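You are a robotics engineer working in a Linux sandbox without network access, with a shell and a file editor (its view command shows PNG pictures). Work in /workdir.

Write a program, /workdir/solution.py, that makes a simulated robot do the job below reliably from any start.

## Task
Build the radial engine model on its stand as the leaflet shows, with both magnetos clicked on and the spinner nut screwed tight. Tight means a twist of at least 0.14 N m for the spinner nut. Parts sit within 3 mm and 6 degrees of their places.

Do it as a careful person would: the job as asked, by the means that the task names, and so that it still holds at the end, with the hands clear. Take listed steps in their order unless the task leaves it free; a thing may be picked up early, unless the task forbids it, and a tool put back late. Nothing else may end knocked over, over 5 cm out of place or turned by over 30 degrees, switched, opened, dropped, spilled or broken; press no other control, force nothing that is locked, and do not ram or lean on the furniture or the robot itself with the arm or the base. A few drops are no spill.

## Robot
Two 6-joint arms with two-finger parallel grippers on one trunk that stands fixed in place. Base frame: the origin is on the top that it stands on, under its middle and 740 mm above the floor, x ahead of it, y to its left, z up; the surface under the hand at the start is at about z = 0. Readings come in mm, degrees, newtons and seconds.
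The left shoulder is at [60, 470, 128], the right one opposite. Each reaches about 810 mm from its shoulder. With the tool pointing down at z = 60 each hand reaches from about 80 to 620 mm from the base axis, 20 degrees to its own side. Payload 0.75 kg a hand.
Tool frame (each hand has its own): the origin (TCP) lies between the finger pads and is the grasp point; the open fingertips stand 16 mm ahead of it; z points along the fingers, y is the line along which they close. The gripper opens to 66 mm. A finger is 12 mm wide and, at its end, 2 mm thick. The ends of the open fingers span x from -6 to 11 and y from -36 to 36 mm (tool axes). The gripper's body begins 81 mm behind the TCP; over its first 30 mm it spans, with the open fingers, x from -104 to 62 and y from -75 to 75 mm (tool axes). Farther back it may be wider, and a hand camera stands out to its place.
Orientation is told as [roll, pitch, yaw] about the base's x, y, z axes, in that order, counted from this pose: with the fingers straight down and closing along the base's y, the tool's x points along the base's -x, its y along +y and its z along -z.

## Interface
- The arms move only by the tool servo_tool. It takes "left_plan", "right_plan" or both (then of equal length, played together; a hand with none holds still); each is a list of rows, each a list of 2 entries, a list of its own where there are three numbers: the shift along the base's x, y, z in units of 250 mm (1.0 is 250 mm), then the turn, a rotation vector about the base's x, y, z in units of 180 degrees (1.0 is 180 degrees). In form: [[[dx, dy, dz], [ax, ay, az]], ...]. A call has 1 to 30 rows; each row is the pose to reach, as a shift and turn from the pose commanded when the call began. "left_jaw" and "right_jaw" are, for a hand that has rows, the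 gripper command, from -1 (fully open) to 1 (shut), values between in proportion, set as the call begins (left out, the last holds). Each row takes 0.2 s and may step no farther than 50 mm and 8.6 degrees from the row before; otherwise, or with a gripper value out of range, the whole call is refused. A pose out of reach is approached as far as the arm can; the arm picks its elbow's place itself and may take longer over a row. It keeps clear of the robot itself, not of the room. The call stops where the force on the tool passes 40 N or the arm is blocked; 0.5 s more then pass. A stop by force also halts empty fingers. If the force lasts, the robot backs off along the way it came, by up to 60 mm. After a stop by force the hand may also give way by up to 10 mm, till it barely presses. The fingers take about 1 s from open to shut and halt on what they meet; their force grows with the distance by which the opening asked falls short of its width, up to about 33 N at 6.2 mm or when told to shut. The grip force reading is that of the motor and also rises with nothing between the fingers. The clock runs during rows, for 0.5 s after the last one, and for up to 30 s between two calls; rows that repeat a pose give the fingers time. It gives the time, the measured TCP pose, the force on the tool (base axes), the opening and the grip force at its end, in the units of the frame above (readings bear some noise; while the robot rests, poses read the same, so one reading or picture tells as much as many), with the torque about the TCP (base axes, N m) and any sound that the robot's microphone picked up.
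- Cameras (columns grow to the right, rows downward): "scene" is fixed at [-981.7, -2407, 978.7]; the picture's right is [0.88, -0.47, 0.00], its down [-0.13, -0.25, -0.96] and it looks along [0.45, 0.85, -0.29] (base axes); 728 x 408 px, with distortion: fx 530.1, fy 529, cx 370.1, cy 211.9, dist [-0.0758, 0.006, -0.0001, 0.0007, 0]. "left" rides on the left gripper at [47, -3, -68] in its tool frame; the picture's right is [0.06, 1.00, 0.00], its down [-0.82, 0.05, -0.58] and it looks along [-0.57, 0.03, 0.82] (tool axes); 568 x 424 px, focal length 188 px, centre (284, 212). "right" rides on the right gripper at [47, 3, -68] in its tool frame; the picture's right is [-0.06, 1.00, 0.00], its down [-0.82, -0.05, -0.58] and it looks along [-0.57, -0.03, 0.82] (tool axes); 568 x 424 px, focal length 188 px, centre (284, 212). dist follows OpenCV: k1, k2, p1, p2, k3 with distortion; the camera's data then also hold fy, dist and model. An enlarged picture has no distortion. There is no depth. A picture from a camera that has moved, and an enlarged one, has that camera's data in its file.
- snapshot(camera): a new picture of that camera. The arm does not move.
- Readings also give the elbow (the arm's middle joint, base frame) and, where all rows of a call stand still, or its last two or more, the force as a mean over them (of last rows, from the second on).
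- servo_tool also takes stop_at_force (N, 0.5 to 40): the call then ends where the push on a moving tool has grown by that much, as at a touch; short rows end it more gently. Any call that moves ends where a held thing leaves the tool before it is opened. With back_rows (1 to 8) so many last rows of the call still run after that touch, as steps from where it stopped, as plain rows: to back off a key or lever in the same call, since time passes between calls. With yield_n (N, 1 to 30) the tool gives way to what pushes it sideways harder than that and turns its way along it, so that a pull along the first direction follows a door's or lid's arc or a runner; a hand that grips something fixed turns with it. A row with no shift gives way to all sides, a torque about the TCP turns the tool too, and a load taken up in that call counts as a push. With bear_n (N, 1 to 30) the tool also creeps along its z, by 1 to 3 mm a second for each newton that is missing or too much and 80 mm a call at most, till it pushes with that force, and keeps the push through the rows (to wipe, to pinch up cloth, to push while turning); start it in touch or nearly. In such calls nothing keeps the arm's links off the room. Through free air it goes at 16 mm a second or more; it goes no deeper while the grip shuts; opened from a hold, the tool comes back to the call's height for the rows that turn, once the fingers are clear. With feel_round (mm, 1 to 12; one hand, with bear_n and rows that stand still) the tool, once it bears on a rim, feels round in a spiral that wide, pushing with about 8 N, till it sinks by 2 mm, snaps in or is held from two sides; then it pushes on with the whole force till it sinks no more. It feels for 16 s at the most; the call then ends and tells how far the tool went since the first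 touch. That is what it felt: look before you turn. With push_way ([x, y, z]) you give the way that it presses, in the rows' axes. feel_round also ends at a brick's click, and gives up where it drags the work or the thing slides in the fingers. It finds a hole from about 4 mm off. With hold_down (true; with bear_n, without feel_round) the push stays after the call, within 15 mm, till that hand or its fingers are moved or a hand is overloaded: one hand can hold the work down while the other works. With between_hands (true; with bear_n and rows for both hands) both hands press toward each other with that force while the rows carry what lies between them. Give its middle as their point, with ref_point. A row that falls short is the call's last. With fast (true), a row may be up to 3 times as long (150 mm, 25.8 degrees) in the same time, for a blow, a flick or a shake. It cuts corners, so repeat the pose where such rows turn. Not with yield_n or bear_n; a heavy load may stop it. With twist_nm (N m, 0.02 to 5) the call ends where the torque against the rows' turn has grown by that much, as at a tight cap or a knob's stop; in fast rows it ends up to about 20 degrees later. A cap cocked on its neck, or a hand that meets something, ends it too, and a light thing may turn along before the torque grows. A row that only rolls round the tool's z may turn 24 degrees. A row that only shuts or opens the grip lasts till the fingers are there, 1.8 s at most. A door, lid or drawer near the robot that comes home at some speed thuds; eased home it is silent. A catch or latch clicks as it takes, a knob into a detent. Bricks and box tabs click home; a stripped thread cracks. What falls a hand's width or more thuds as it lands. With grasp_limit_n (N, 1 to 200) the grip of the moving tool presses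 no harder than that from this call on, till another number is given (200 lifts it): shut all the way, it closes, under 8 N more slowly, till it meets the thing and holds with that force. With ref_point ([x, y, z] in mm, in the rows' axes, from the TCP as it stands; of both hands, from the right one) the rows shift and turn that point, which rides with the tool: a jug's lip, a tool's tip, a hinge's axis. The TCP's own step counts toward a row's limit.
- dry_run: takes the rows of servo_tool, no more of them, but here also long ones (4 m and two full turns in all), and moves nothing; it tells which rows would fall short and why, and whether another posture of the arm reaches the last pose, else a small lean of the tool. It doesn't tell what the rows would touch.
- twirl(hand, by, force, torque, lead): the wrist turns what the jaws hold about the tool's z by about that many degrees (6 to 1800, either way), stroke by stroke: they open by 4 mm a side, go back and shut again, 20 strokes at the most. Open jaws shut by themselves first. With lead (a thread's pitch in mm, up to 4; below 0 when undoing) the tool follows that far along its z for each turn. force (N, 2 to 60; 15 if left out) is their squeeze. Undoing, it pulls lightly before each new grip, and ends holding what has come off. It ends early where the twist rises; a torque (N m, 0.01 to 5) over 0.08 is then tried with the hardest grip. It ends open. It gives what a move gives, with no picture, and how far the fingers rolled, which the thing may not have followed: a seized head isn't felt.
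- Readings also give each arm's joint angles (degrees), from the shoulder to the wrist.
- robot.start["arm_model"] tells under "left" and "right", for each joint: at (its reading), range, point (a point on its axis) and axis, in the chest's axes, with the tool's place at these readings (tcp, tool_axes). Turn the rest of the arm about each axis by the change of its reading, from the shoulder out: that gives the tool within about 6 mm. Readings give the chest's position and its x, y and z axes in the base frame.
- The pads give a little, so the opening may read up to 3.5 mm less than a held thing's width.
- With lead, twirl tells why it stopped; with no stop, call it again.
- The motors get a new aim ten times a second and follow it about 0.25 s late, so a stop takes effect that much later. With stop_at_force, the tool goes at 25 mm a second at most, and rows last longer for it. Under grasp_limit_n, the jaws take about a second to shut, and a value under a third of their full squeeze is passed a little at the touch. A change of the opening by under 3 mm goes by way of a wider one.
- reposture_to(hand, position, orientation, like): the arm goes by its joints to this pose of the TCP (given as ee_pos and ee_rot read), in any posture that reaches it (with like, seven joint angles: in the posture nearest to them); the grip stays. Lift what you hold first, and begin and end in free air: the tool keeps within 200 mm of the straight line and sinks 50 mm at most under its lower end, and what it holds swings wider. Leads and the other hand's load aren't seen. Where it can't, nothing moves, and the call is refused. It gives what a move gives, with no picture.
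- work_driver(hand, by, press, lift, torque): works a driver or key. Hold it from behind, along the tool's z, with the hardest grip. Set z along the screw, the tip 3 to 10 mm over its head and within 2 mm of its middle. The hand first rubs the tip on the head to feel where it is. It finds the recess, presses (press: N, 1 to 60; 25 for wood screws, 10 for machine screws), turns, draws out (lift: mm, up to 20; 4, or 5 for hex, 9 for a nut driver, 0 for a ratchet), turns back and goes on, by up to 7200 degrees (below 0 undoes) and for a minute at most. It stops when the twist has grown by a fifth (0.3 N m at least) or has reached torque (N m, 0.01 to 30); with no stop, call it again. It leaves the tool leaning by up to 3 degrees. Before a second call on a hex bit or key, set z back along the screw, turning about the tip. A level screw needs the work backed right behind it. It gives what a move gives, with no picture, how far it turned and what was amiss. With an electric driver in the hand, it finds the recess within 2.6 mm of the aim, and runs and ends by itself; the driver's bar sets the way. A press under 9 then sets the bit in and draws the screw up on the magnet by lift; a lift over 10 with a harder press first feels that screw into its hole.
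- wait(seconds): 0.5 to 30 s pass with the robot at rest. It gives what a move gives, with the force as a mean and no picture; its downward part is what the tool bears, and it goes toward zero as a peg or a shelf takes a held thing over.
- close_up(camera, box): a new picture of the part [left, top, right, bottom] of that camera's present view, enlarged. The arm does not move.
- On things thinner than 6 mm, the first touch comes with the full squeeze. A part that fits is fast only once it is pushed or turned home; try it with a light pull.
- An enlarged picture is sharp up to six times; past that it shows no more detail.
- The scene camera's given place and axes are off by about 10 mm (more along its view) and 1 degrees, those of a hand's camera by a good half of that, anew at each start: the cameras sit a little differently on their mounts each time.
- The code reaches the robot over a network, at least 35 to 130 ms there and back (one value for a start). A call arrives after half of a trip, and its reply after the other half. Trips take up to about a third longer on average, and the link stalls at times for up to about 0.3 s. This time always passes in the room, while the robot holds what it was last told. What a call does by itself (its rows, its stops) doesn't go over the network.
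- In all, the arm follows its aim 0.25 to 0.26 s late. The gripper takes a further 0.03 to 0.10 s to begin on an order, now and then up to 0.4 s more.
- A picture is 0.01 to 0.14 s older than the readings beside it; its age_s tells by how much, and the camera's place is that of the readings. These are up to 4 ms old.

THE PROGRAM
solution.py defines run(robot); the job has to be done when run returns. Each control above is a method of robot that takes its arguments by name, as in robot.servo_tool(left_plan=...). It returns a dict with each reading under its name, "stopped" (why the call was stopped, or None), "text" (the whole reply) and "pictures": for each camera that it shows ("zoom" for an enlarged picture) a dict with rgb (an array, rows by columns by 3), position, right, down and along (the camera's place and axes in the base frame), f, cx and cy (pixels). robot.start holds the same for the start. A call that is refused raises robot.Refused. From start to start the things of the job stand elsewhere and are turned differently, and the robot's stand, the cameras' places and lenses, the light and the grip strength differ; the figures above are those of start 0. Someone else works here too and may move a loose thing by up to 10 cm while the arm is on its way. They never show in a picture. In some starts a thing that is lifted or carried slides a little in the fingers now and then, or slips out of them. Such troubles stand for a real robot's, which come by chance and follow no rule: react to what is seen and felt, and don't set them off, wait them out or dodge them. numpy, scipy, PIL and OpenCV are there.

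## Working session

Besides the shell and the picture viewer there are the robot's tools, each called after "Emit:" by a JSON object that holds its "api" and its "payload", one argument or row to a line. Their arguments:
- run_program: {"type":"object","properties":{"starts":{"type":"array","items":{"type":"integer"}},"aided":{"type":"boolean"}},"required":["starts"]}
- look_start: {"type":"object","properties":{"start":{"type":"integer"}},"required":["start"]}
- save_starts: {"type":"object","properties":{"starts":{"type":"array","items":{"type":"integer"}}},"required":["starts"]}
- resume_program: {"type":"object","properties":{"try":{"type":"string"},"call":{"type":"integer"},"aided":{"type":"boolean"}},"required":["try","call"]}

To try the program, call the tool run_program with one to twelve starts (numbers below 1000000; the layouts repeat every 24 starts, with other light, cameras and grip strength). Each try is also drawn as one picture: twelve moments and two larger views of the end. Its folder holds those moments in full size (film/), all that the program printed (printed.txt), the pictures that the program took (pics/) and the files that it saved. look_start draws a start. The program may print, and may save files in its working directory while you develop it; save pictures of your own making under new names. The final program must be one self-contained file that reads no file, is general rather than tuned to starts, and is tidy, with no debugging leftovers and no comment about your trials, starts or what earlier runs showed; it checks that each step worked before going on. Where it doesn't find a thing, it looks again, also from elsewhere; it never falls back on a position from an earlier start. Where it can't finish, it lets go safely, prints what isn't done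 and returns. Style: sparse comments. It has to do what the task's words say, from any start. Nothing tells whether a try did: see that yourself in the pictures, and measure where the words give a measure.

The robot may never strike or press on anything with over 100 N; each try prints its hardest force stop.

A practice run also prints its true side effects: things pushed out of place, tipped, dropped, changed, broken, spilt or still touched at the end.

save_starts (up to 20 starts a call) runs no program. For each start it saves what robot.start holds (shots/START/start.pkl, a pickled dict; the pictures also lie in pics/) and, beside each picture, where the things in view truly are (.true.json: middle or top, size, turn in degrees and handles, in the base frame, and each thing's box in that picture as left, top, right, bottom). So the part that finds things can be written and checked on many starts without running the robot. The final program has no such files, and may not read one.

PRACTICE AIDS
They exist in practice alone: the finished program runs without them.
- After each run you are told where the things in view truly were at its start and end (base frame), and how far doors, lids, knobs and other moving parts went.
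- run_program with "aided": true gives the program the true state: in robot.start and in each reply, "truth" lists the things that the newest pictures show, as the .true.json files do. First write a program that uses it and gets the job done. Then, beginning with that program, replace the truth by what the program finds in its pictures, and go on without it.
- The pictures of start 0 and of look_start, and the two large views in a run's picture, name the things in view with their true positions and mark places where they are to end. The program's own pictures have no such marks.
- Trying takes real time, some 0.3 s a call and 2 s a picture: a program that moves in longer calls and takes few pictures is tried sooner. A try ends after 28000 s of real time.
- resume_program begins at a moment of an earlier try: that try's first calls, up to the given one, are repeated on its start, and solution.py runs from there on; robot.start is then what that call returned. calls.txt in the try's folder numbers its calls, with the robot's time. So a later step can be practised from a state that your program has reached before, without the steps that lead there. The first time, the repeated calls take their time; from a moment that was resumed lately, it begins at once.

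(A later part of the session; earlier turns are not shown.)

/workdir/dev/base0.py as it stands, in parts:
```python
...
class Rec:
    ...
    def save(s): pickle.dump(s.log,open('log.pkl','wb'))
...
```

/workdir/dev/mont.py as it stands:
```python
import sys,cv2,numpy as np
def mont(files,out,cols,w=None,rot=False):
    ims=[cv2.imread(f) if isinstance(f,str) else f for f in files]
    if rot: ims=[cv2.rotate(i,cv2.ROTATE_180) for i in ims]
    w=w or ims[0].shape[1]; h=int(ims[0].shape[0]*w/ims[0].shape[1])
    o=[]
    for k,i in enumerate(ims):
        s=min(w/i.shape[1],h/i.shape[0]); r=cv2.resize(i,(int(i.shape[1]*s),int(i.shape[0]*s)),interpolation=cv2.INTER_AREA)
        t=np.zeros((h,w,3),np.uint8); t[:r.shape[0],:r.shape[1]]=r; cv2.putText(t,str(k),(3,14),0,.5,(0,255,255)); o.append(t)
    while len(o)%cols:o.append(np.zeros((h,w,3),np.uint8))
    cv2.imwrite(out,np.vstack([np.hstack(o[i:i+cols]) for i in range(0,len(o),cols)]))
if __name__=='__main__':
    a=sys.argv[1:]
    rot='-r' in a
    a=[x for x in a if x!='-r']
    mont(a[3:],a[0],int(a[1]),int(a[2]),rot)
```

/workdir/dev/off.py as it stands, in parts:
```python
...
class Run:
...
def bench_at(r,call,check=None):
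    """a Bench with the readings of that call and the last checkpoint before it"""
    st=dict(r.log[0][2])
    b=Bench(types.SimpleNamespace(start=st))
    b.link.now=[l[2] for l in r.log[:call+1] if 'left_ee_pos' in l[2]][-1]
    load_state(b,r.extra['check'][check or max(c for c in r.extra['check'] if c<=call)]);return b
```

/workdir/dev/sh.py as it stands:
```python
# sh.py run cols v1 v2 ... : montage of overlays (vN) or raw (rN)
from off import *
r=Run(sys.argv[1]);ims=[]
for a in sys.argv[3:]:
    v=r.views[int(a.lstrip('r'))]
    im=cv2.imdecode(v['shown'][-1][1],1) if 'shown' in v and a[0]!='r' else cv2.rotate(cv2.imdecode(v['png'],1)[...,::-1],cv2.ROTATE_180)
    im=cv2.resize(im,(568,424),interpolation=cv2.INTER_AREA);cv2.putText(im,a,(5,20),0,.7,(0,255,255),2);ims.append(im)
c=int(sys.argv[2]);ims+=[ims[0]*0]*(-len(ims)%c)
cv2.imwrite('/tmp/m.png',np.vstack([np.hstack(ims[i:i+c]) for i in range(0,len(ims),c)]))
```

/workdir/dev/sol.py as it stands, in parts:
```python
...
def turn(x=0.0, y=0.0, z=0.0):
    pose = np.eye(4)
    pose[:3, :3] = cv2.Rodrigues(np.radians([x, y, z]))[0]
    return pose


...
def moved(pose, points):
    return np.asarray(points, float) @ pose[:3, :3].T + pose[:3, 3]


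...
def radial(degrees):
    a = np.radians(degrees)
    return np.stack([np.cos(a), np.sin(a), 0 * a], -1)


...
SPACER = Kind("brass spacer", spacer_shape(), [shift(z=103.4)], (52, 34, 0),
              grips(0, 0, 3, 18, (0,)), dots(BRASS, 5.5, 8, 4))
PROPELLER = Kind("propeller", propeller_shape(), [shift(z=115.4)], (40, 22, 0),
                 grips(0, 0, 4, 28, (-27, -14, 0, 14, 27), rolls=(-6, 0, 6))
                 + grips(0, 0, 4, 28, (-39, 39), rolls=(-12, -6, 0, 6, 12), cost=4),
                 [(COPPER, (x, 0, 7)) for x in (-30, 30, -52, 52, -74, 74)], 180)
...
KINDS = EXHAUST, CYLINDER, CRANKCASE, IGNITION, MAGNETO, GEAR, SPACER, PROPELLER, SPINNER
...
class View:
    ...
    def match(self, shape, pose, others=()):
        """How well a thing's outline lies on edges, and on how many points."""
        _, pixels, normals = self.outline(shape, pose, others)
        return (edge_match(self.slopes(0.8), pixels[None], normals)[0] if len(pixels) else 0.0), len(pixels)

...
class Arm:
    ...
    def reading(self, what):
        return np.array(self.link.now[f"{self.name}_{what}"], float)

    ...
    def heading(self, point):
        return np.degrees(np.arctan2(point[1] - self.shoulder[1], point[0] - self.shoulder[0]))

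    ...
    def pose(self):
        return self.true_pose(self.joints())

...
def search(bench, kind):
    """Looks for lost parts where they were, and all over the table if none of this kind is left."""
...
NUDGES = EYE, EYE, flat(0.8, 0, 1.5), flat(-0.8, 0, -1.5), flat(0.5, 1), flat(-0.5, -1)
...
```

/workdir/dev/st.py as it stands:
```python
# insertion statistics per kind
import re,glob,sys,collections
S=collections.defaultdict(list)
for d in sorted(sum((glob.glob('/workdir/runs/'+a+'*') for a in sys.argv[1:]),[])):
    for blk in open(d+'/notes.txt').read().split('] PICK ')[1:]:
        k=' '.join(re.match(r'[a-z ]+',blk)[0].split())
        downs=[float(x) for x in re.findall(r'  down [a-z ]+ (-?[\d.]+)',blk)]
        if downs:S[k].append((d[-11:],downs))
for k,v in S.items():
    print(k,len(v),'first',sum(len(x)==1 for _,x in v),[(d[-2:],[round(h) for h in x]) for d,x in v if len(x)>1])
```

View /tmp/m.png

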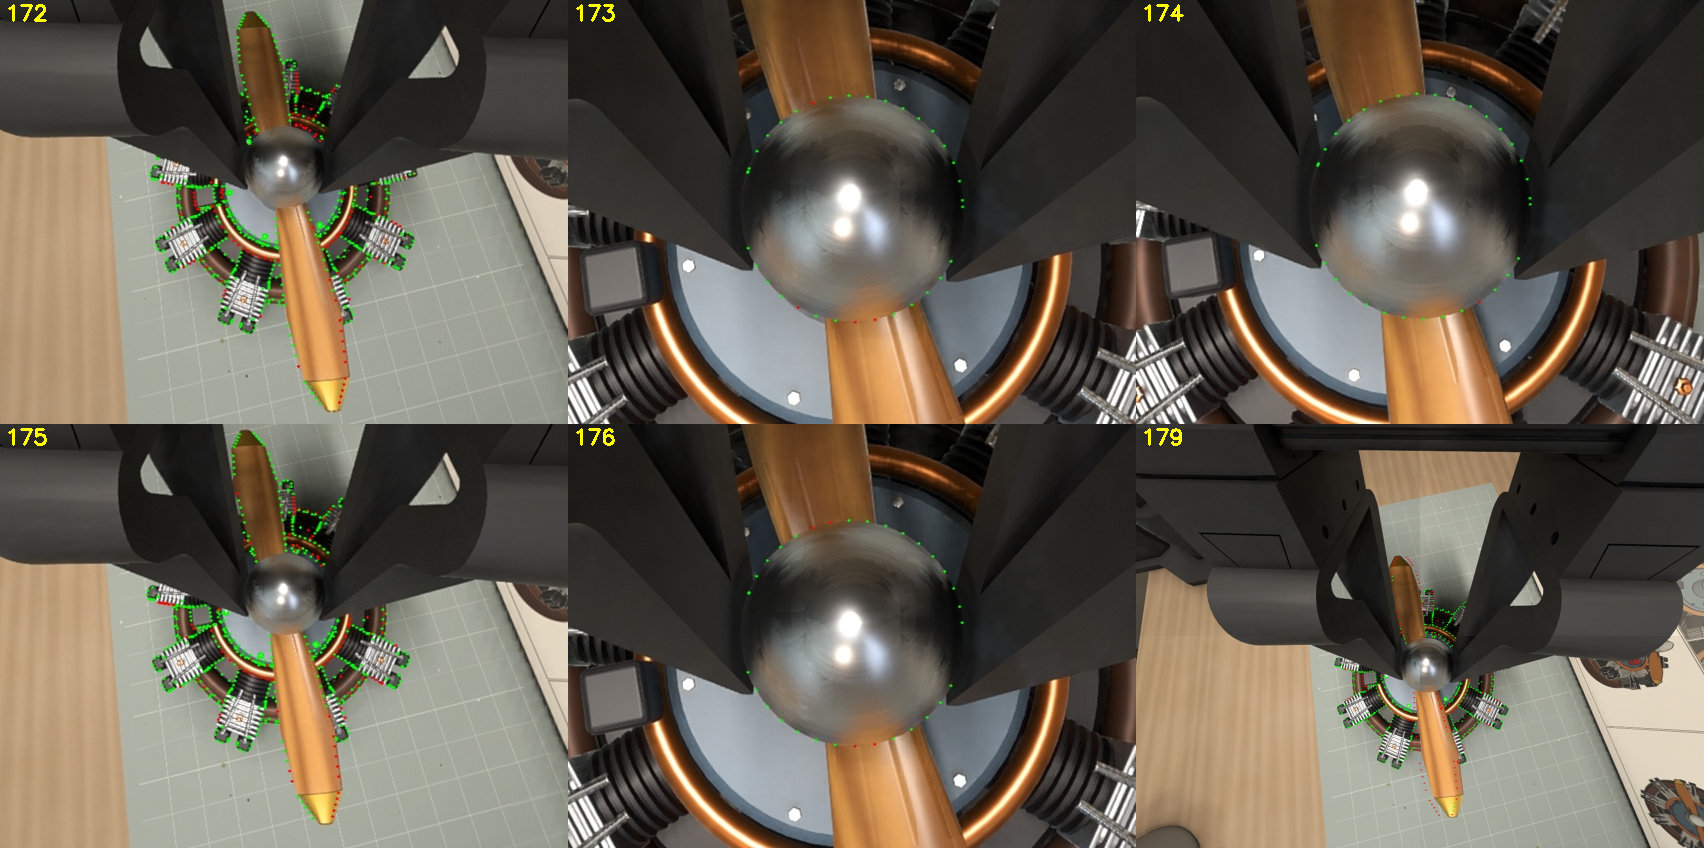

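```bash
cd /workdir/dev; python3 sh.py 033_start52 2 43 r43; cp /tmp/m.png /tmp/m1.png; python3 sh.py 033_start50 2 163 203; python3 -c "
import cv2,numpy as np;cv2.imwrite('/tmp/m.png',np.vstack([cv2.imread('/tmp/m1.png'),cv2.imread('/tmp/m.png')]))"; awk '/PICK propeller/{f=1} /PICK spinner/{f=0} f' ../runs/033_start52/notes.txt | awk -F'[c ]' '$2>=500' | awk '/PICK propeller/{f=1} f' | grep -v -E 'settle| turn |dry_run' | cut -c1-130 | head -64; python3 st.py 033
```

```text
[c555 v150 t1055] PICK propeller 1.71 right 1.23 [ 410.   -166.03] 
[c557 v151 t1059]   lying propeller 0.78 [ 1.09 -0.25 -0.23  0.04  0.09  0.29]
[c562 v151 t1073]   grasp [-0.   -0.68 -0.06 -0.02 -0.1   0.02] [ 0.36 -0.63  0.03 -0.02 -0.    0.02] 26.50 20.2
[c564 v152 t1075]   held propeller 26.50 0.72 [ 0.35 -0.2   0.37 -0.32  0.19 -0.04]
[c564 v152 t1075] DELIVER 0.28 [340.42  28.85 115.4 ]
[c567 v153 t1080]   held propeller 26.50 0.60 [ 0.17  0.04 -0.26  0.17  0.26  0.04]
[c568 v154 t1080]   stand (0.47568178, 549) 0.69 [-0.09 -0.01 -0.02  0.02 -0.12 -0.06]
[c570 v154 t1087]   lower 12.00 [ 0.8  -0.6  22.94 -0.56 -0.98  0.08] [3.3 5.8 7.7] 26.50
[c571 v155 t1087]   held propeller 26.50 0.59 [-0.07  0.04  0.1   0.18 -0.15 -0.05]
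[c571 v155 t1087]   down propeller 22.88 [ 0.93 -0.62 22.88 -0.77 -1.08  0.06]
[c573 v156 t1089]   held propeller 26.50 0.61 [ 0.12 -0.02 -0.2  -0.13  0.21  0.06]
[c574 v157 t1089]   stand (0.46815655, 549) 0.68 [-0.01 -0.08 -0.03  0.   -0.14  0.01]
[c581 v157 t1114]   lower 12.00 [ 0.96 -0.88 23.12 -0.51 -0.97 -0.13] [3.  3.7 8.8] 26.50
[c582 v158 t1114]   held propeller 26.50 0.57 [-0.07  0.02  0.13  0.05 -0.14 -0.02]
[c582 v158 t1114]   down propeller 23.03 [ 1.1  -0.9  23.03 -0.59 -1.09 -0.13]
[c584 v159 t1116]   held propeller 26.50 0.59 [ 0.06 -0.03 -0.13  0.03  0.2  -0.02]
[c585 v160 t1116]   stand (0.49181563, 549) 0.69 [ 0.2   0.07 -0.09  0.03 -0.1  -0.03]
[c588 v160 t1127]   lower 12.00 [ 3.2  -0.63 22.06 -0.47 -1.11  0.07] [2.6 4.2 9.2] 26.50
[c589 v161 t1127]   held propeller 26.50 0.59 [-0.11  0.01 -0.2  -0.18  6.42  0.26]
[c589 v161 t1127]   down propeller 22.35 [ 2.15 -0.3  22.35  1.35  5.06 -0.11]
[c591 v162 t1129]   held propeller 26.50 0.59 [ 0.04 -0.05 -0.13  0.51  0.17 -0.29]
[c592 v163 t1129]   stand (0.505797, 547) 0.70 [-0.18  0.15  0.01  0.01 -0.12  0.03]
[c594 v163 t1136]   lower 12.00 [ 1.87 -2.71 22.24 -0.55 -1.04 -0.37] [ 1.3  1.7 10.3] 26.50
[c595 v164 t1136]   held propeller 26.50 0.53 [-0.02  0.05 -0.21 -0.23  3.38  0.21]
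[c595 v164 t1136]   down propeller 22.45 [ 1.25 -2.45 22.45  0.56  2.16 -0.43]
[c597 v165 t1139]   held propeller 26.50 0.57 [ 0.22 -0.1  -0.36  0.27 -0.09 -0.07]
[c598 v166 t1139]   stand (0.5061779, 537) 0.69 [-0.01 -0.13 -0.01  0.03 -0.08  0.03]
[c598 v166 t1139] DELIVER 0.30 [340.42  28.94 115.4 ]
[c601 v167 t1142]   held propeller 26.50 0.60 [-0.09  0.07  0.28 -0.34  0.12  0.1 ]
[c602 v168 t1142]   stand (0.50592285, 415) 0.72 [-0.49 -0.18 -0.26 -0.03 -0.03  0.05]
[c605 v168 t1153]   lower 12.00 [ 4.08 -1.4  21.76 -0.57 -1.35 -0.07] [1.7 3.2 9.3] 26.50
[c606 v169 t1153]   held propeller 26.50 0.52 [-0.57  0.04  0.48 -0.48  6.53  0.11]
[c606 v169 t1153]   down propeller 21.75 [ 3.76 -1.21 21.75  1.45  4.89  0.06]
[c608 v170 t1155]   held propeller 26.50 0.57 [ 0.39 -0.05 -0.89  1.12  1.11 -0.21]
[c609 v171 t1155]   stand (0.51108974, 411) 0.70 [ 0.09 -0.09 -0.16 -0.06 -0.02  0.02]
[c609 v171 t1155] DELIVER 0.44 [340.15  29.34 115.4 ]
[c612 v172 t1159]   held propeller 26.50 0.70 [-0.05 -0.09  0.05  0.14 -0.2  -0.08]
[c613 v173 t1159]   stand (0.51357245, 332) 0.72 [-0.03  0.24 -0.32 -0.03 -0.07  0.1 ]
[c616 v173 t1170]   lower 12.00 [ 3.48 -0.67 22.98 -0.46 -1.38  0.14] [0.5 1.2 7.8] 26.50
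[c617 v174 t1170]   held propeller 26.50 0.70 [ 0.01 -0.03 -0.12  0.08  1.27 -0.06]
[c617 v174 t1170]   down propeller 23.07 [ 3.18 -0.65 23.07 -0.26 -0.12  0.15]
[c619 v175 t1172]   held propeller 26.50 0.70 [ 0.01 -0.01 -0.01  0.06  0.09  0.02]
[c620 v176 t1172]   stand (0.5149505, 314) 0.73 [ 0.26 -0.16 -0.33 -0.04 -0.06  0.01]
[c620 v176 t1172] TROUBLE the propeller does not go onto its seat
[c620 v176 t1172] DELIVER 2.18 [150.   -46.03   0.  ]
[c622 v177 t1177]   held propeller 26.50 0.74 [ 0.06  0.02  0.15 -0.17  0.11 -0.06]
[c624 v177 t1181]   lower -2.00 [-0.07 -0.65 -0.7   0.02  0.04 -0.16] [1.1 0.7 5.5] 26.50
[c627 v177 t1186] PICK propeller 0.73 left 0.00 [150.   -46.03] 
[c630 v178 t1199]   lying propeller 0.69 [ 2.43 -0.72 -0.05 -0.05 -0.09  0.45]
[c635 v178 t1212]   grasp [-0.44 -0.35 -0.51 -0.03  0.07 -0.06] [-0.23 -0.14  0.29 -0.13  0.07 -0.06] 26.60 19.6
[c637 v179 t1214]   held propeller 26.60 0.64 [-0.04 -0.78  0.65  0.2  -0.21 -0.01]
[c637 v179 t1214] DELIVER 0.42 [340.23  29.11 115.4 ]
[c640 v180 t1219]   held propeller 26.60 0.50 [ 0.53  0.01 -0.86 -0.44  0.57  0.04]
[c641 v181 t1219]   stand (0.42313275, 621) 0.67 [ 0.01 -0.61 -0.02  0.05 -0.13  0.  ]
[c645 v181 t1235]   lower 12.00 [-0.45  0.34 10.41 -0.01  0.12  0.04] [  7.1 -10.6   2.2] 26.60
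[c646 v181 t1237]   lower -3.00 [ 0.4   0.36  0.95  0.19 -0.28  0.08] [ 5.5 -9.7  4.7] 26.60
[c647 v182 t1237]   held propeller 26.60 0.49 [ 0.03 -0.06 -0.05 -0.2   0.07 -0.02]
[c647 v182 t1237]   down propeller 1.00 [ 0.36  0.33  1.    0.39 -0.21  0.11]
[c651 v183 t1242]   seated propeller 0.50 [ 0.4   0.41  0.65  0.21  0.5  -0.1 ]
exhaust ring 10 first 10 []
cylinder 90 first 86 [('56', [4, -1]), ('57', [9, 0]), ('60', [8, 6, 0]), ('65', [10, 2])]
front crankcase 10 first 9 [('68', [74, 74, 86, -1])]
ignition ring 10 first 9 [('57', [3, 2])]
gear housing 10 first 8 [('54', [44, 0]), ('57', [44, 0])]
brass spacer 10 first 6 [('50', [34, -1]), ('54', [22, 0]), ('55', [34, -1]), ('58', [23, 1])]
propeller 11 first 5 [('50', [1, 0]), ('52', [23, 23, 22, 22, 22, 23]), ('54', [22, 0]), ('55', [22, 1]), ('57', [3, 0]), ('60', [-1, 0])]
spinner nut 11 first 10 [('50', [10, 10, 10, 10, 11, 11])]
```

View /tmp/m.png

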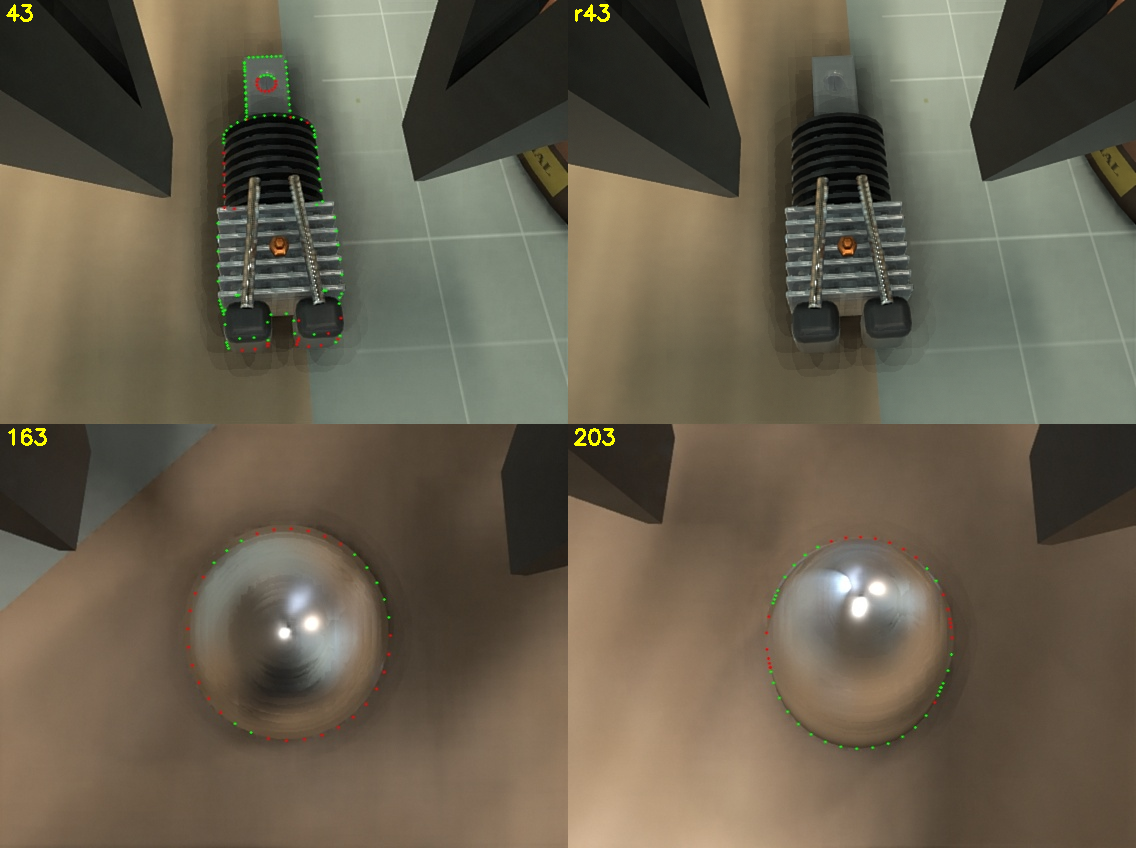

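```bash
cd /workdir/dev; awk -F'[c ]' '$2>=568 && $2<=617' ../runs/033_start52/notes.txt | grep -B1 lower | grep -v '^--' | cut -c1-130; python3 sh.py 033_start52 3 153 154 155 158 172 174
```

```text
[c569 v154 t1085]    settle [0.45 0.27 0.84] 0.33 [ 0.    0.14 -0.15 -0.11  0.27  0.19]
[c570 v154 t1087]   lower 12.00 [ 0.8  -0.6  22.94 -0.56 -0.98  0.08] [3.3 5.8 7.7] 26.50
[c580 v157 t1112]    settle [ 0.18  0.24 -1.14] 0.26 [-0.02 -0.03 -0.17 -0.01  0.22  0.26]
[c581 v157 t1114]   lower 12.00 [ 0.96 -0.88 23.12 -0.51 -0.97 -0.13] [3.  3.7 8.8] 26.50
[c587 v160 t1125]    settle [-0.09 -0.05 -1.21] 0.13 [ 0.05 -0.   -0.22 -0.12  0.19  0.02]
[c588 v160 t1127]   lower 12.00 [ 3.2  -0.63 22.06 -0.47 -1.11  0.07] [2.6 4.2 9.2] 26.50
[c593 v163 t1134]    settle [-0.36 -0.02 -2.57] 0.46 [-0.13 -0.15 -0.15  0.43  0.09 -0.51]
[c594 v163 t1136]   lower 12.00 [ 1.87 -2.71 22.24 -0.55 -1.04 -0.37] [ 1.3  1.7 10.3] 26.50
[c604 v168 t1151]    settle [ 0.34 -0.21  0.16] 0.11 [ 0.02 -0.11  0.22  0.02 -0.18  0.08]
[c605 v168 t1153]   lower 12.00 [ 4.08 -1.4  21.76 -0.57 -1.35 -0.07] [1.7 3.2 9.3] 26.50
[c615 v173 t1167]    settle [ 0.49  0.14 -1.33] 0.17 [ 0.04 -0.17 -0.02 -0.28  0.13  0.17]
[c616 v173 t1170]   lower 12.00 [ 3.48 -0.67 22.98 -0.46 -1.38  0.14] [0.5 1.2 7.8] 26.50
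```

View /tmp/m.png

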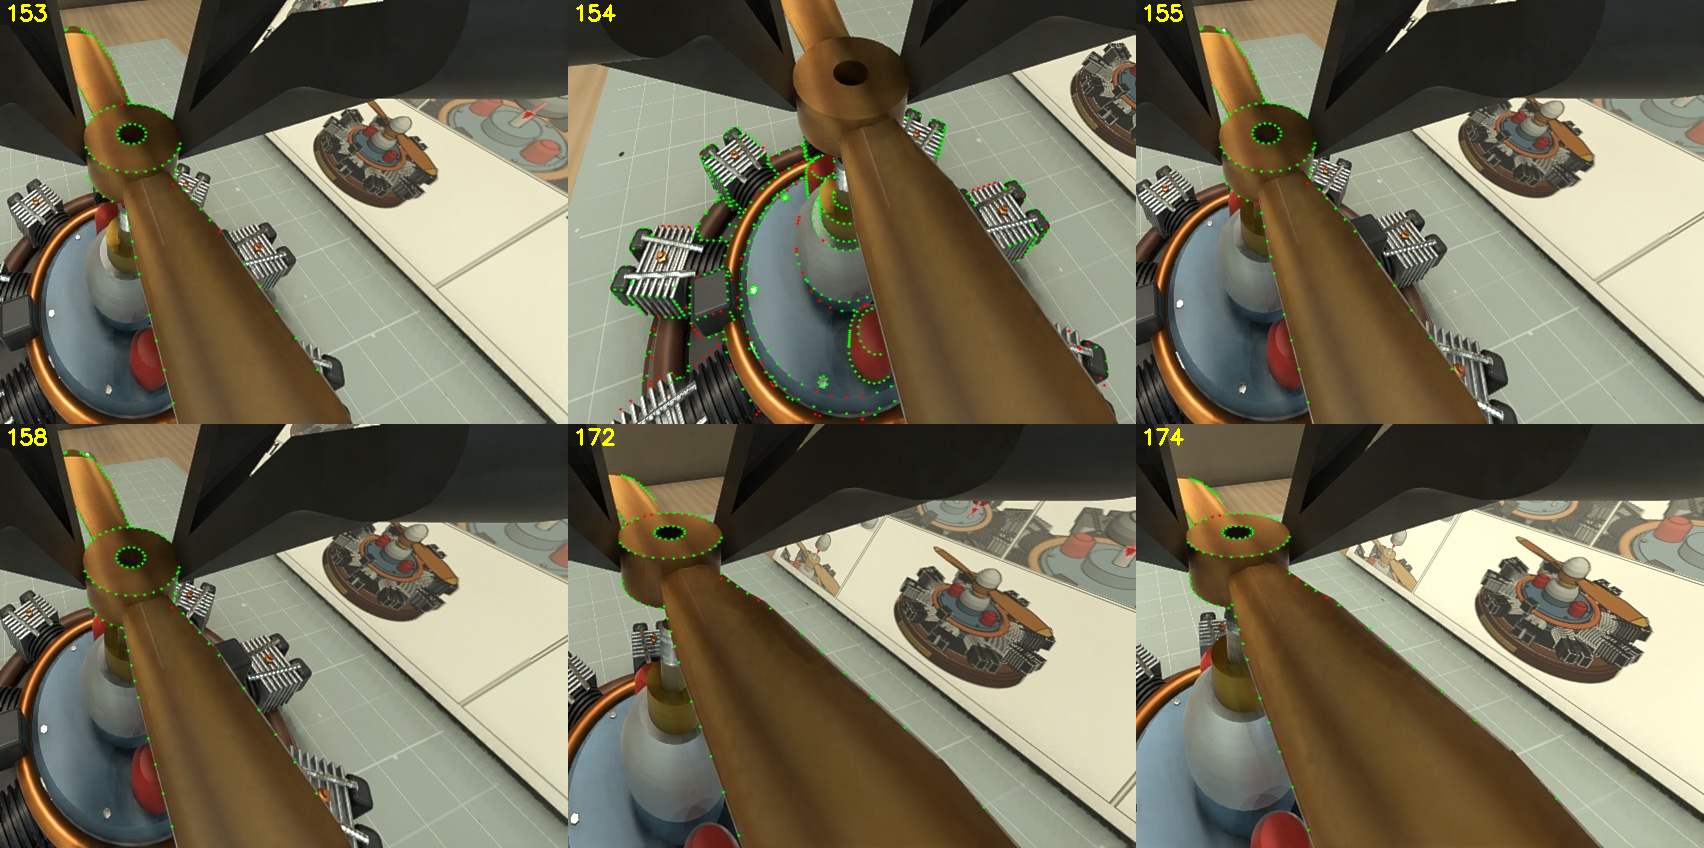

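```bash
cd /workdir/dev; cat > /tmp/b.py <<'E'
from off import *
rows=[]
for d in sorted(glob.glob('/workdir/runs/02[6-9]*')+glob.glob('/workdir/runs/033*')):
    try: L=open(d+'/notes.txt').read().split('\n');r=Run(d)
    except: continue
    kind=None;fresh=False;n=0
    for l in L:
        m=re.match(r'\[c(\d+) v(\d+) t\d+\] +(.*)',l)
        if not m: continue
        c,t=int(m[1]),m[3]
        if t.startswith('PICK'):
            kind=[k for k in KINDS if t.startswith('PICK '+k.name)][0];an='left' if ' left ' in t else 'right';n=0
        if t.startswith('settle'): fresh=True;st=np.array(re.search(r'\[(.*?)\]',t)[1].split(),float)
        if t.startswith('grasp'): fresh=False
        if t.startswith('lower') and fresh and kind.on_shaft:
            fresh=False
            off=np.array(re.search(r'\[(.*?)\]',t)[1].split(),float)
            b=bench_at(r,c);arm=getattr(b,an)
            if not arm.held: continue
            P=arm.pose()@arm.hold;h=arm.heading(P[:3,3])
            o=moved(turn(z=-h),P[:3,:3]@np.r_[off[:2],0])
            lean=np.degrees(np.arcsin(arm.pose()[:3,2]@radial(h)))
            rows.append((KINDS.index(kind),an=='right',lean,off[2]>kind.entry-1.5,o[0],o[1],-st[0],-st[1],n));n+=1
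R=np.array(rows);np.save('/tmp/R.npy',R)
R=R[R[:,8]<2]
for k in np.unique(R[:,0]):
  for a in (0,1):
    for miss in (0,1):
        S=R[(R[:,0]==k)&(R[:,1]==a)&(R[:,3]==miss)]
        if len(S): print(KINDS[int(k)].name,'LR'[a],'miss' if miss else 'in',len(S),'lean',S[:,2].mean().round(),'off',S[:,4:6].mean(0),S[:,4:6].std(0),'settled at',S[:,6:8].mean(0),S[:,6:8].std(0))
E
PYTHONPATH=.:$PYTHONPATH python3 /tmp/b.py
```

```text
Traceback (most recent call last):
  File "/tmp/b.py", line 15, in <module>
    if t.startswith('lower') and fresh and kind.on_shaft:
                                           ^^^^^^^^^^^^^
AttributeError: 'NoneType' object has no attribute 'on_shaft'
```

```bash
cd /workdir/dev; sed -i 's/and fresh and kind.on_shaft/and fresh and kind and kind.on_shaft/' /tmp/b.py; PYTHONPATH=.:$PYTHONPATH python3 /tmp/b.py
```

```text
front crankcase L in 36 lean 3.0 off [-0.29  0.05] [0.38 0.33] settled at [-0.1  -0.11] [0.46 0.25]
front crankcase R in 7 lean 12.0 off [-0.16  0.17] [0.37 0.52] settled at [-0.05 -0.04] [0.67 0.27]
front crankcase R miss 2 lean 11.0 off [ 1.14 -0.51] [0.1 0.1] settled at [ 0.22 -0.1 ] [0.19 0.23]
gear housing L in 39 lean 1.0 off [0.03 0.01] [0.37 0.35] settled at [ 0.04 -0.  ] [0.42 0.23]
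brass spacer L in 3 lean -0.0 off [-0.    0.07] [0.13 0.1 ] settled at [ 0.15 -0.12] [0.34 0.11]
brass spacer R in 36 lean 21.0 off [-0.16 -0.11] [0.46 0.3 ] settled at [ 0.05 -0.04] [0.43 0.26]
brass spacer R miss 9 lean 27.0 off [ 0.92 -0.13] [0.51 0.56] settled at [ 0.14 -0.12] [0.41 0.28]
propeller L in 30 lean 8.0 off [ 0.04 -0.2 ] [0.76 0.57] settled at [-0.1   0.03] [0.46 0.23]
propeller L miss 2 lean 1.0 off [1.39 1.44] [0.81 0.63] settled at [ 0.07 -0.18] [0.12 0.17]
propeller R in 4 lean 19.0 off [ 0.63 -0.07] [1.57 0.49] settled at [-0.08 -0.1 ] [0.38 0.3 ]
propeller R miss 13 lean 23.0 off [0.7  0.03] [0.62 0.35] settled at [-0.04 -0.06] [0.39 0.29]
```

```bash
cd /workdir/dev; cat >> /tmp/b.py <<'E'
E
python3 - <<'E'
s=open('/tmp/b.py').read()
s=s.replace("rows.append((","ng=moved(turn(z=-h),P[:3,:3]@NUDGES[n%6][:3,3]);\n            if an=='right' and kind in (PROPELLER,SPACER) and (kind is PROPELLER or n or off[2]>kind.entry-1.5): print(d[-11:],kind.name[:4],n,'lean %.0f'%lean,'MISS' if off[2]>kind.entry-1.5 else 'in  ','nudge',ng[:2].round(1),'settled',-st.round(1),'end',(o+ng)[:2].round(1),'F',moved(turn(z=-h),arm.reading('force')).round())\n            rows.append((")
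s=s[:s.index('R=np.array')]
open('/tmp/c.py','w').write(s)
E
PYTHONPATH=.:$PYTHONPATH python3 /tmp/c.py
```

```text
026_start31 bras 0 lean 29 MISS nudge [0. 0.] settled [-0.4  0.4  3.1] end [ 0.6 -0.4] F [9. 0. 5.]
026_start31 bras 1 lean 31 in   nudge [0. 0.] settled [ 0.2 -0.1  0.3] end [0.  0.3] F [ 7. -1.  2.]
026_start31 bras 2 lean 36 MISS nudge [ 0.8 -0.1] settled [0.  0.5 2.4] end [ 4.8 -0.7] F [ 6. -0. 10.]
026_start31 bras 3 lean 39 in   nudge [-0.8  0.1] settled [ 0.2  0.1 -0. ] end [-1.1  0.1] F [3. 0. 2.]
026_start34 bras 1 lean 21 in   nudge [0. 0.] settled [-0.2  0.   0.6] end [-0.3 -0.2] F [11.  0.  2.]
027_start13 prop 0 lean 28 MISS nudge [0. 0.] settled [-0.6  0.3 -2.6] end [ 0.3 -0.2] F [10. -0.  7.]
027_start13 prop 1 lean 28 MISS nudge [0. 0.] settled [-0.5 -0.3 -2.5] end [-0.5 -0.7] F [ 9. -2.  6.]
027_start13 prop 2 lean 28 MISS nudge [0.7 0.4] settled [ 0.3 -0.1  1.4] end [2.  0.4] F [11. -0.  5.]
027_start13 prop 3 lean 28 in   nudge [-0.7 -0.4] settled [ 0.3  0.1 -1. ] end [-1.2 -0.4] F [14. -1.  1.]
027_start14 bras 1 lean 12 in   nudge [0. 0.] settled [-0.5 -0.2 -1.6] end [-0.7 -0.4] F [9. 0. 0.]
027_start15 prop 0 lean 21 MISS nudge [0. 0.] settled [0.2 0.4 1.6] end [ 0.5 -0.2] F [ 8. -1.  7.]
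027_start15 prop 1 lean 21 in   nudge [0. 0.] settled [ 0.5 -0.5  1.6] end [-0.4  0.3] F [ 7. -1.  2.]
027_start15 prop 2 lean 21 in   nudge [0.7 0.4] settled [-0.2 -0.1  0.1] end [0.  0.2] F [ 5. -1.  3.]
027_start16 prop 0 lean 11 in   nudge [0. 0.] settled [-0.4  0.1 -0.4] end [-0.1 -0.6] F [14.  1.  2.]
027_start21 bras 1 lean 23 MISS nudge [0. 0.] settled [ 0.5 -0.1 -1. ] end [1.9 0.6] F [ 9. -0.  4.]
027_start21 bras 2 lean 22 MISS nudge [ 0.8 -0. ] settled [-0.1  0.1 -0.4] end [2.1 0.1] F [11.  0.  6.]
027_start21 bras 3 lean 23 MISS nudge [-0.8  0.1] settled [-0.8  0.2 -0.7] end [ 0.2 -1. ] F [ 9. -0.  6.]
027_start21 bras 4 lean 23 MISS nudge [0.6 1. ] settled [-0.2  0.1 -1.4] end [1.4 0.9] F [9. 0. 6.]
027_start21 bras 5 lean 22 in   nudge [-0.6 -1. ] settled [-0.1  0.1 -1.6] end [-1.3 -0.3] F [11. -1.  2.]
027_start21 prop 0 lean 22 MISS nudge [0. 0.] settled [ 0.2 -0.  -1.8] end [1.1 0.4] F [10. -0.  7.]
027_start21 prop 1 lean 22 MISS nudge [0. 0.] settled [ 0.5 -0.3  3. ] end [1.4 0.1] F [8. 0. 7.]
027_start21 prop 2 lean 22 MISS nudge [0.7 0.4] settled [ 0.1 -0.4  3.1] end [0.3 0.2] F [ 5. -0.  5.]
027_start21 prop 3 lean 21 MISS nudge [-0.7 -0.4] settled [-0.1  0.2 -1.5] end [-0.2 -0.2] F [ 8. -0.  7.]
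027_start21 prop 4 lean 21 in   nudge [-0.1  1.1] settled [ 0.2  0.4 -0.3] end [-0.6  0.2] F [7. 0. 3.]
027_start21 prop 5 lean 22 MISS nudge [ 0.1 -1.1] settled [-0.3 -0.3 -1.7] end [ 0.7 -1.5] F [10.  1.  6.]
027_start31 bras 0 lean 29 MISS nudge [0. 0.] settled [ 0.1 -0.2  3.2] end [0.5 0.9] F [7. 1. 6.]
027_start31 bras 1 lean 30 in   nudge [0. 0.] settled [-0.6 -0.2 -2.3] end [ 0.2 -0.6] F [ 2. -1.  2.]
027_start31 bras 2 lean 38 MISS nudge [ 0.8 -0. ] settled [ 0.1 -0.1  2.3] end [ 1.3 -0.2] F [ 2.  0. 10.]
027_start31 bras 3 lean 43 in   nudge [-0.8  0.1] settled [-0.3 -0.   0.9] end [-0.6  0.7] F [ 1. -1.  2.]
027_start31 prop 0 lean 30 MISS nudge [0. 0.] settled [-0.1  0.4 -1.7] end [1.4 0.6] F [10. -0.  6.]
027_start31 prop 1 lean 30 MISS nudge [0. 0.] settled [ 0.2 -0.1 -1. ] end [1.5 0.4] F [10.  1.  6.]
027_start31 prop 2 lean 30 MISS nudge [0.7 0.4] settled [ 0.1  0.1 -0.4] end [1.3 0.8] F [10. -0.  5.]
027_start31 prop 3 lean 29 in   nudge [-0.7 -0.3] settled [ 0.1  0.1 -0.4] end [-1.4 -0.8] F [ 7. -1. -1.]
029_start42 bras 1 lean 21 in   nudge [0. 0.] settled [-0.2  0.1  1.2] end [ 0.2 -0.2] F [15. -0.  1.]
029_start50 bras 0 lean 21 MISS nudge [0. 0.] settled [ 0.8 -0.3 -1.5] end [ 0.3 -0.1] F [10. -0.  6.]
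029_start50 bras 1 lean 20 in   nudge [0. 0.] settled [ 0.3 -0.1 -1.4] end [-0.9 -0. ] F [14.  1.  2.]
029_start50 bras 2 lean 22 MISS nudge [ 0.8 -0.1] settled [-0.1  0.2 -0.6] end [1.4 0.1] F [10. -0.  6.]
029_start50 bras 3 lean 22 MISS nudge [-0.8  0.1] settled [0.4 0.1 1.1] end [-0.7  0.4] F [9. 0. 1.]
029_start50 prop 0 lean 21 MISS nudge [0. 0.] settled [-0.7 -0.2 -1.8] end [ 0.  -0.1] F [8. 0. 6.]
029_start50 prop 1 lean 22 MISS nudge [0. 0.] settled [0.1 0.1 0.3] end [-0.2  0.4] F [ 4. -0.  3.]
029_start50 prop 2 lean 22 MISS nudge [0.7 0.4] settled [-0.3 -0.4 -0.3] end [ 1.4 -0.8] F [12. -2.  6.]
029_start50 prop 3 lean 21 in   nudge [-0.7 -0.3] settled [ 0.2 -0.1 -1. ] end [-1.3 -0.2] F [13.  0.  2.]
029_start51 bras 1 lean 31 in   nudge [0. 0.] settled [ 0.5 -0.2 -0.2] end [0.5 0.1] F [13.  2.  1.]
029_start51 bras 2 lean 34 in   nudge [-0.8  0.2] settled [-0.   0.1 -0.9] end [-0.5  0.2] F [ 9. -0.  2.]
029_start52 prop 0 lean 12 MISS nudge [0. 0.] settled [ 0.2  0.  -3.4] end [0.8 0.2] F [ 8. -0.  8.]
029_start52 prop 1 lean 15 in   nudge [0. 0.] settled [-0.   0.3 -0.1] end [3.3 0.5] F [3. 1. 9.]
029_start52 prop 2 lean 23 MISS nudge [0.6 0.5] settled [0.4 0.3 0.4] end [4.  0.1] F [ 3. -0. 12.]
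029_start52 prop 3 lean 30 in   nudge [-0.7 -0.5] settled [-0.2  0.  -0.4] end [2.4 0. ] F [-1. -0.  9.]
029_start59 bras 0 lean 21 MISS nudge [0. 0.] settled [ 0.6 -0.3 -2. ] end [ 0.7 -0.2] F [11.  1.  6.]
029_start59 bras 1 lean 21 MISS nudge [0. 0.] settled [-0.2 -0.1  0.9] end [ 1.5 -0.9] F [11.  0.  6.]
029_start59 bras 2 lean 21 MISS nudge [ 0.8 -0. ] settled [-0.  -0.3  1.2] end [1.4 0.7] F [12. -0.  6.]
029_start59 bras 3 lean 20 in   nudge [-0.8  0.1] settled [ 0.6  0.1 -0.4] end [-0.5  0.1] F [14.  1.  2.]
033_start50 bras 0 lean 37 MISS nudge [0. 0.] settled [-0.4  0.4 -2. ] end [ 1.5 -0.7] F [13.  1.  5.]
033_start50 bras 1 lean 36 in   nudge [0. 0.] settled [-0.5 -0.5 -1.2] end [ 0.4 -0. ] F [12.  1.  2.]
033_start52 prop 0 lean 21 MISS nudge [0. 0.] settled [-0.4 -0.3 -0.8] end [ 1.  -0.1] F [ 7. -0.  8.]
033_start52 prop 1 lean 21 MISS nudge [0. 0.] settled [-0.2 -0.2  1.1] end [ 1.3 -0.3] F [ 5. -1.  9.]
033_start52 prop 2 lean 21 MISS nudge [0.7 0.4] settled [0.1 0.  1.2] end [3.7 1.6] F [ 5. -0.  9.]
033_start52 prop 3 lean 27 MISS nudge [-0.7 -0.4] settled [0.4 0.  2.6] end [ 2.2 -1.9] F [ 2. -0. 10.]
033_start52 prop 4 lean 31 MISS nudge [-0.1  1.1] settled [-0.3  0.2 -0.2] end [4.2 2. ] F [4. 0. 9.]
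033_start52 prop 5 lean 37 MISS nudge [ 0.1 -1.1] settled [-0.5 -0.1  1.3] end [3.4 0.1] F [1. 0. 8.]
033_start54 bras 1 lean 13 in   nudge [0. 0.] settled [ 0.  -0.2  2. ] end [0.2 0.3] F [ 6. -1.  1.]
033_start55 bras 0 lean 29 MISS nudge [0. 0.] settled [ 0.2 -0.3 -1.7] end [0.8 0.2] F [9. 1. 7.]
033_start55 bras 1 lean 28 in   nudge [0. 0.] settled [ 0.6 -0.3 -1. ] end [-0.5 -0.2] F [14.  0.  2.]
033_start55 prop 0 lean 29 MISS nudge [0. 0.] settled [ 0.5 -0.6  2.3] end [ 0.3 -0.2] F [ 3. -1. 10.]
033_start55 prop 1 lean 29 in   nudge [0. 0.] settled [-0.4 -0.3 -1.3] end [-0.4 -0.5] F [ 4. -1.  1.]
033_start58 bras 1 lean 21 in   nudge [0. 0.] settled [-0.4  0.3 -0.2] end [ 0.  -0.1] F [1. 1. 3.]
033_start65 bras 0 lean 37 MISS nudge [0. 0.] settled [ 0.1 -0.4  0.5] end [ 0.7 -0.4] F [ 9. -1.  5.]
```

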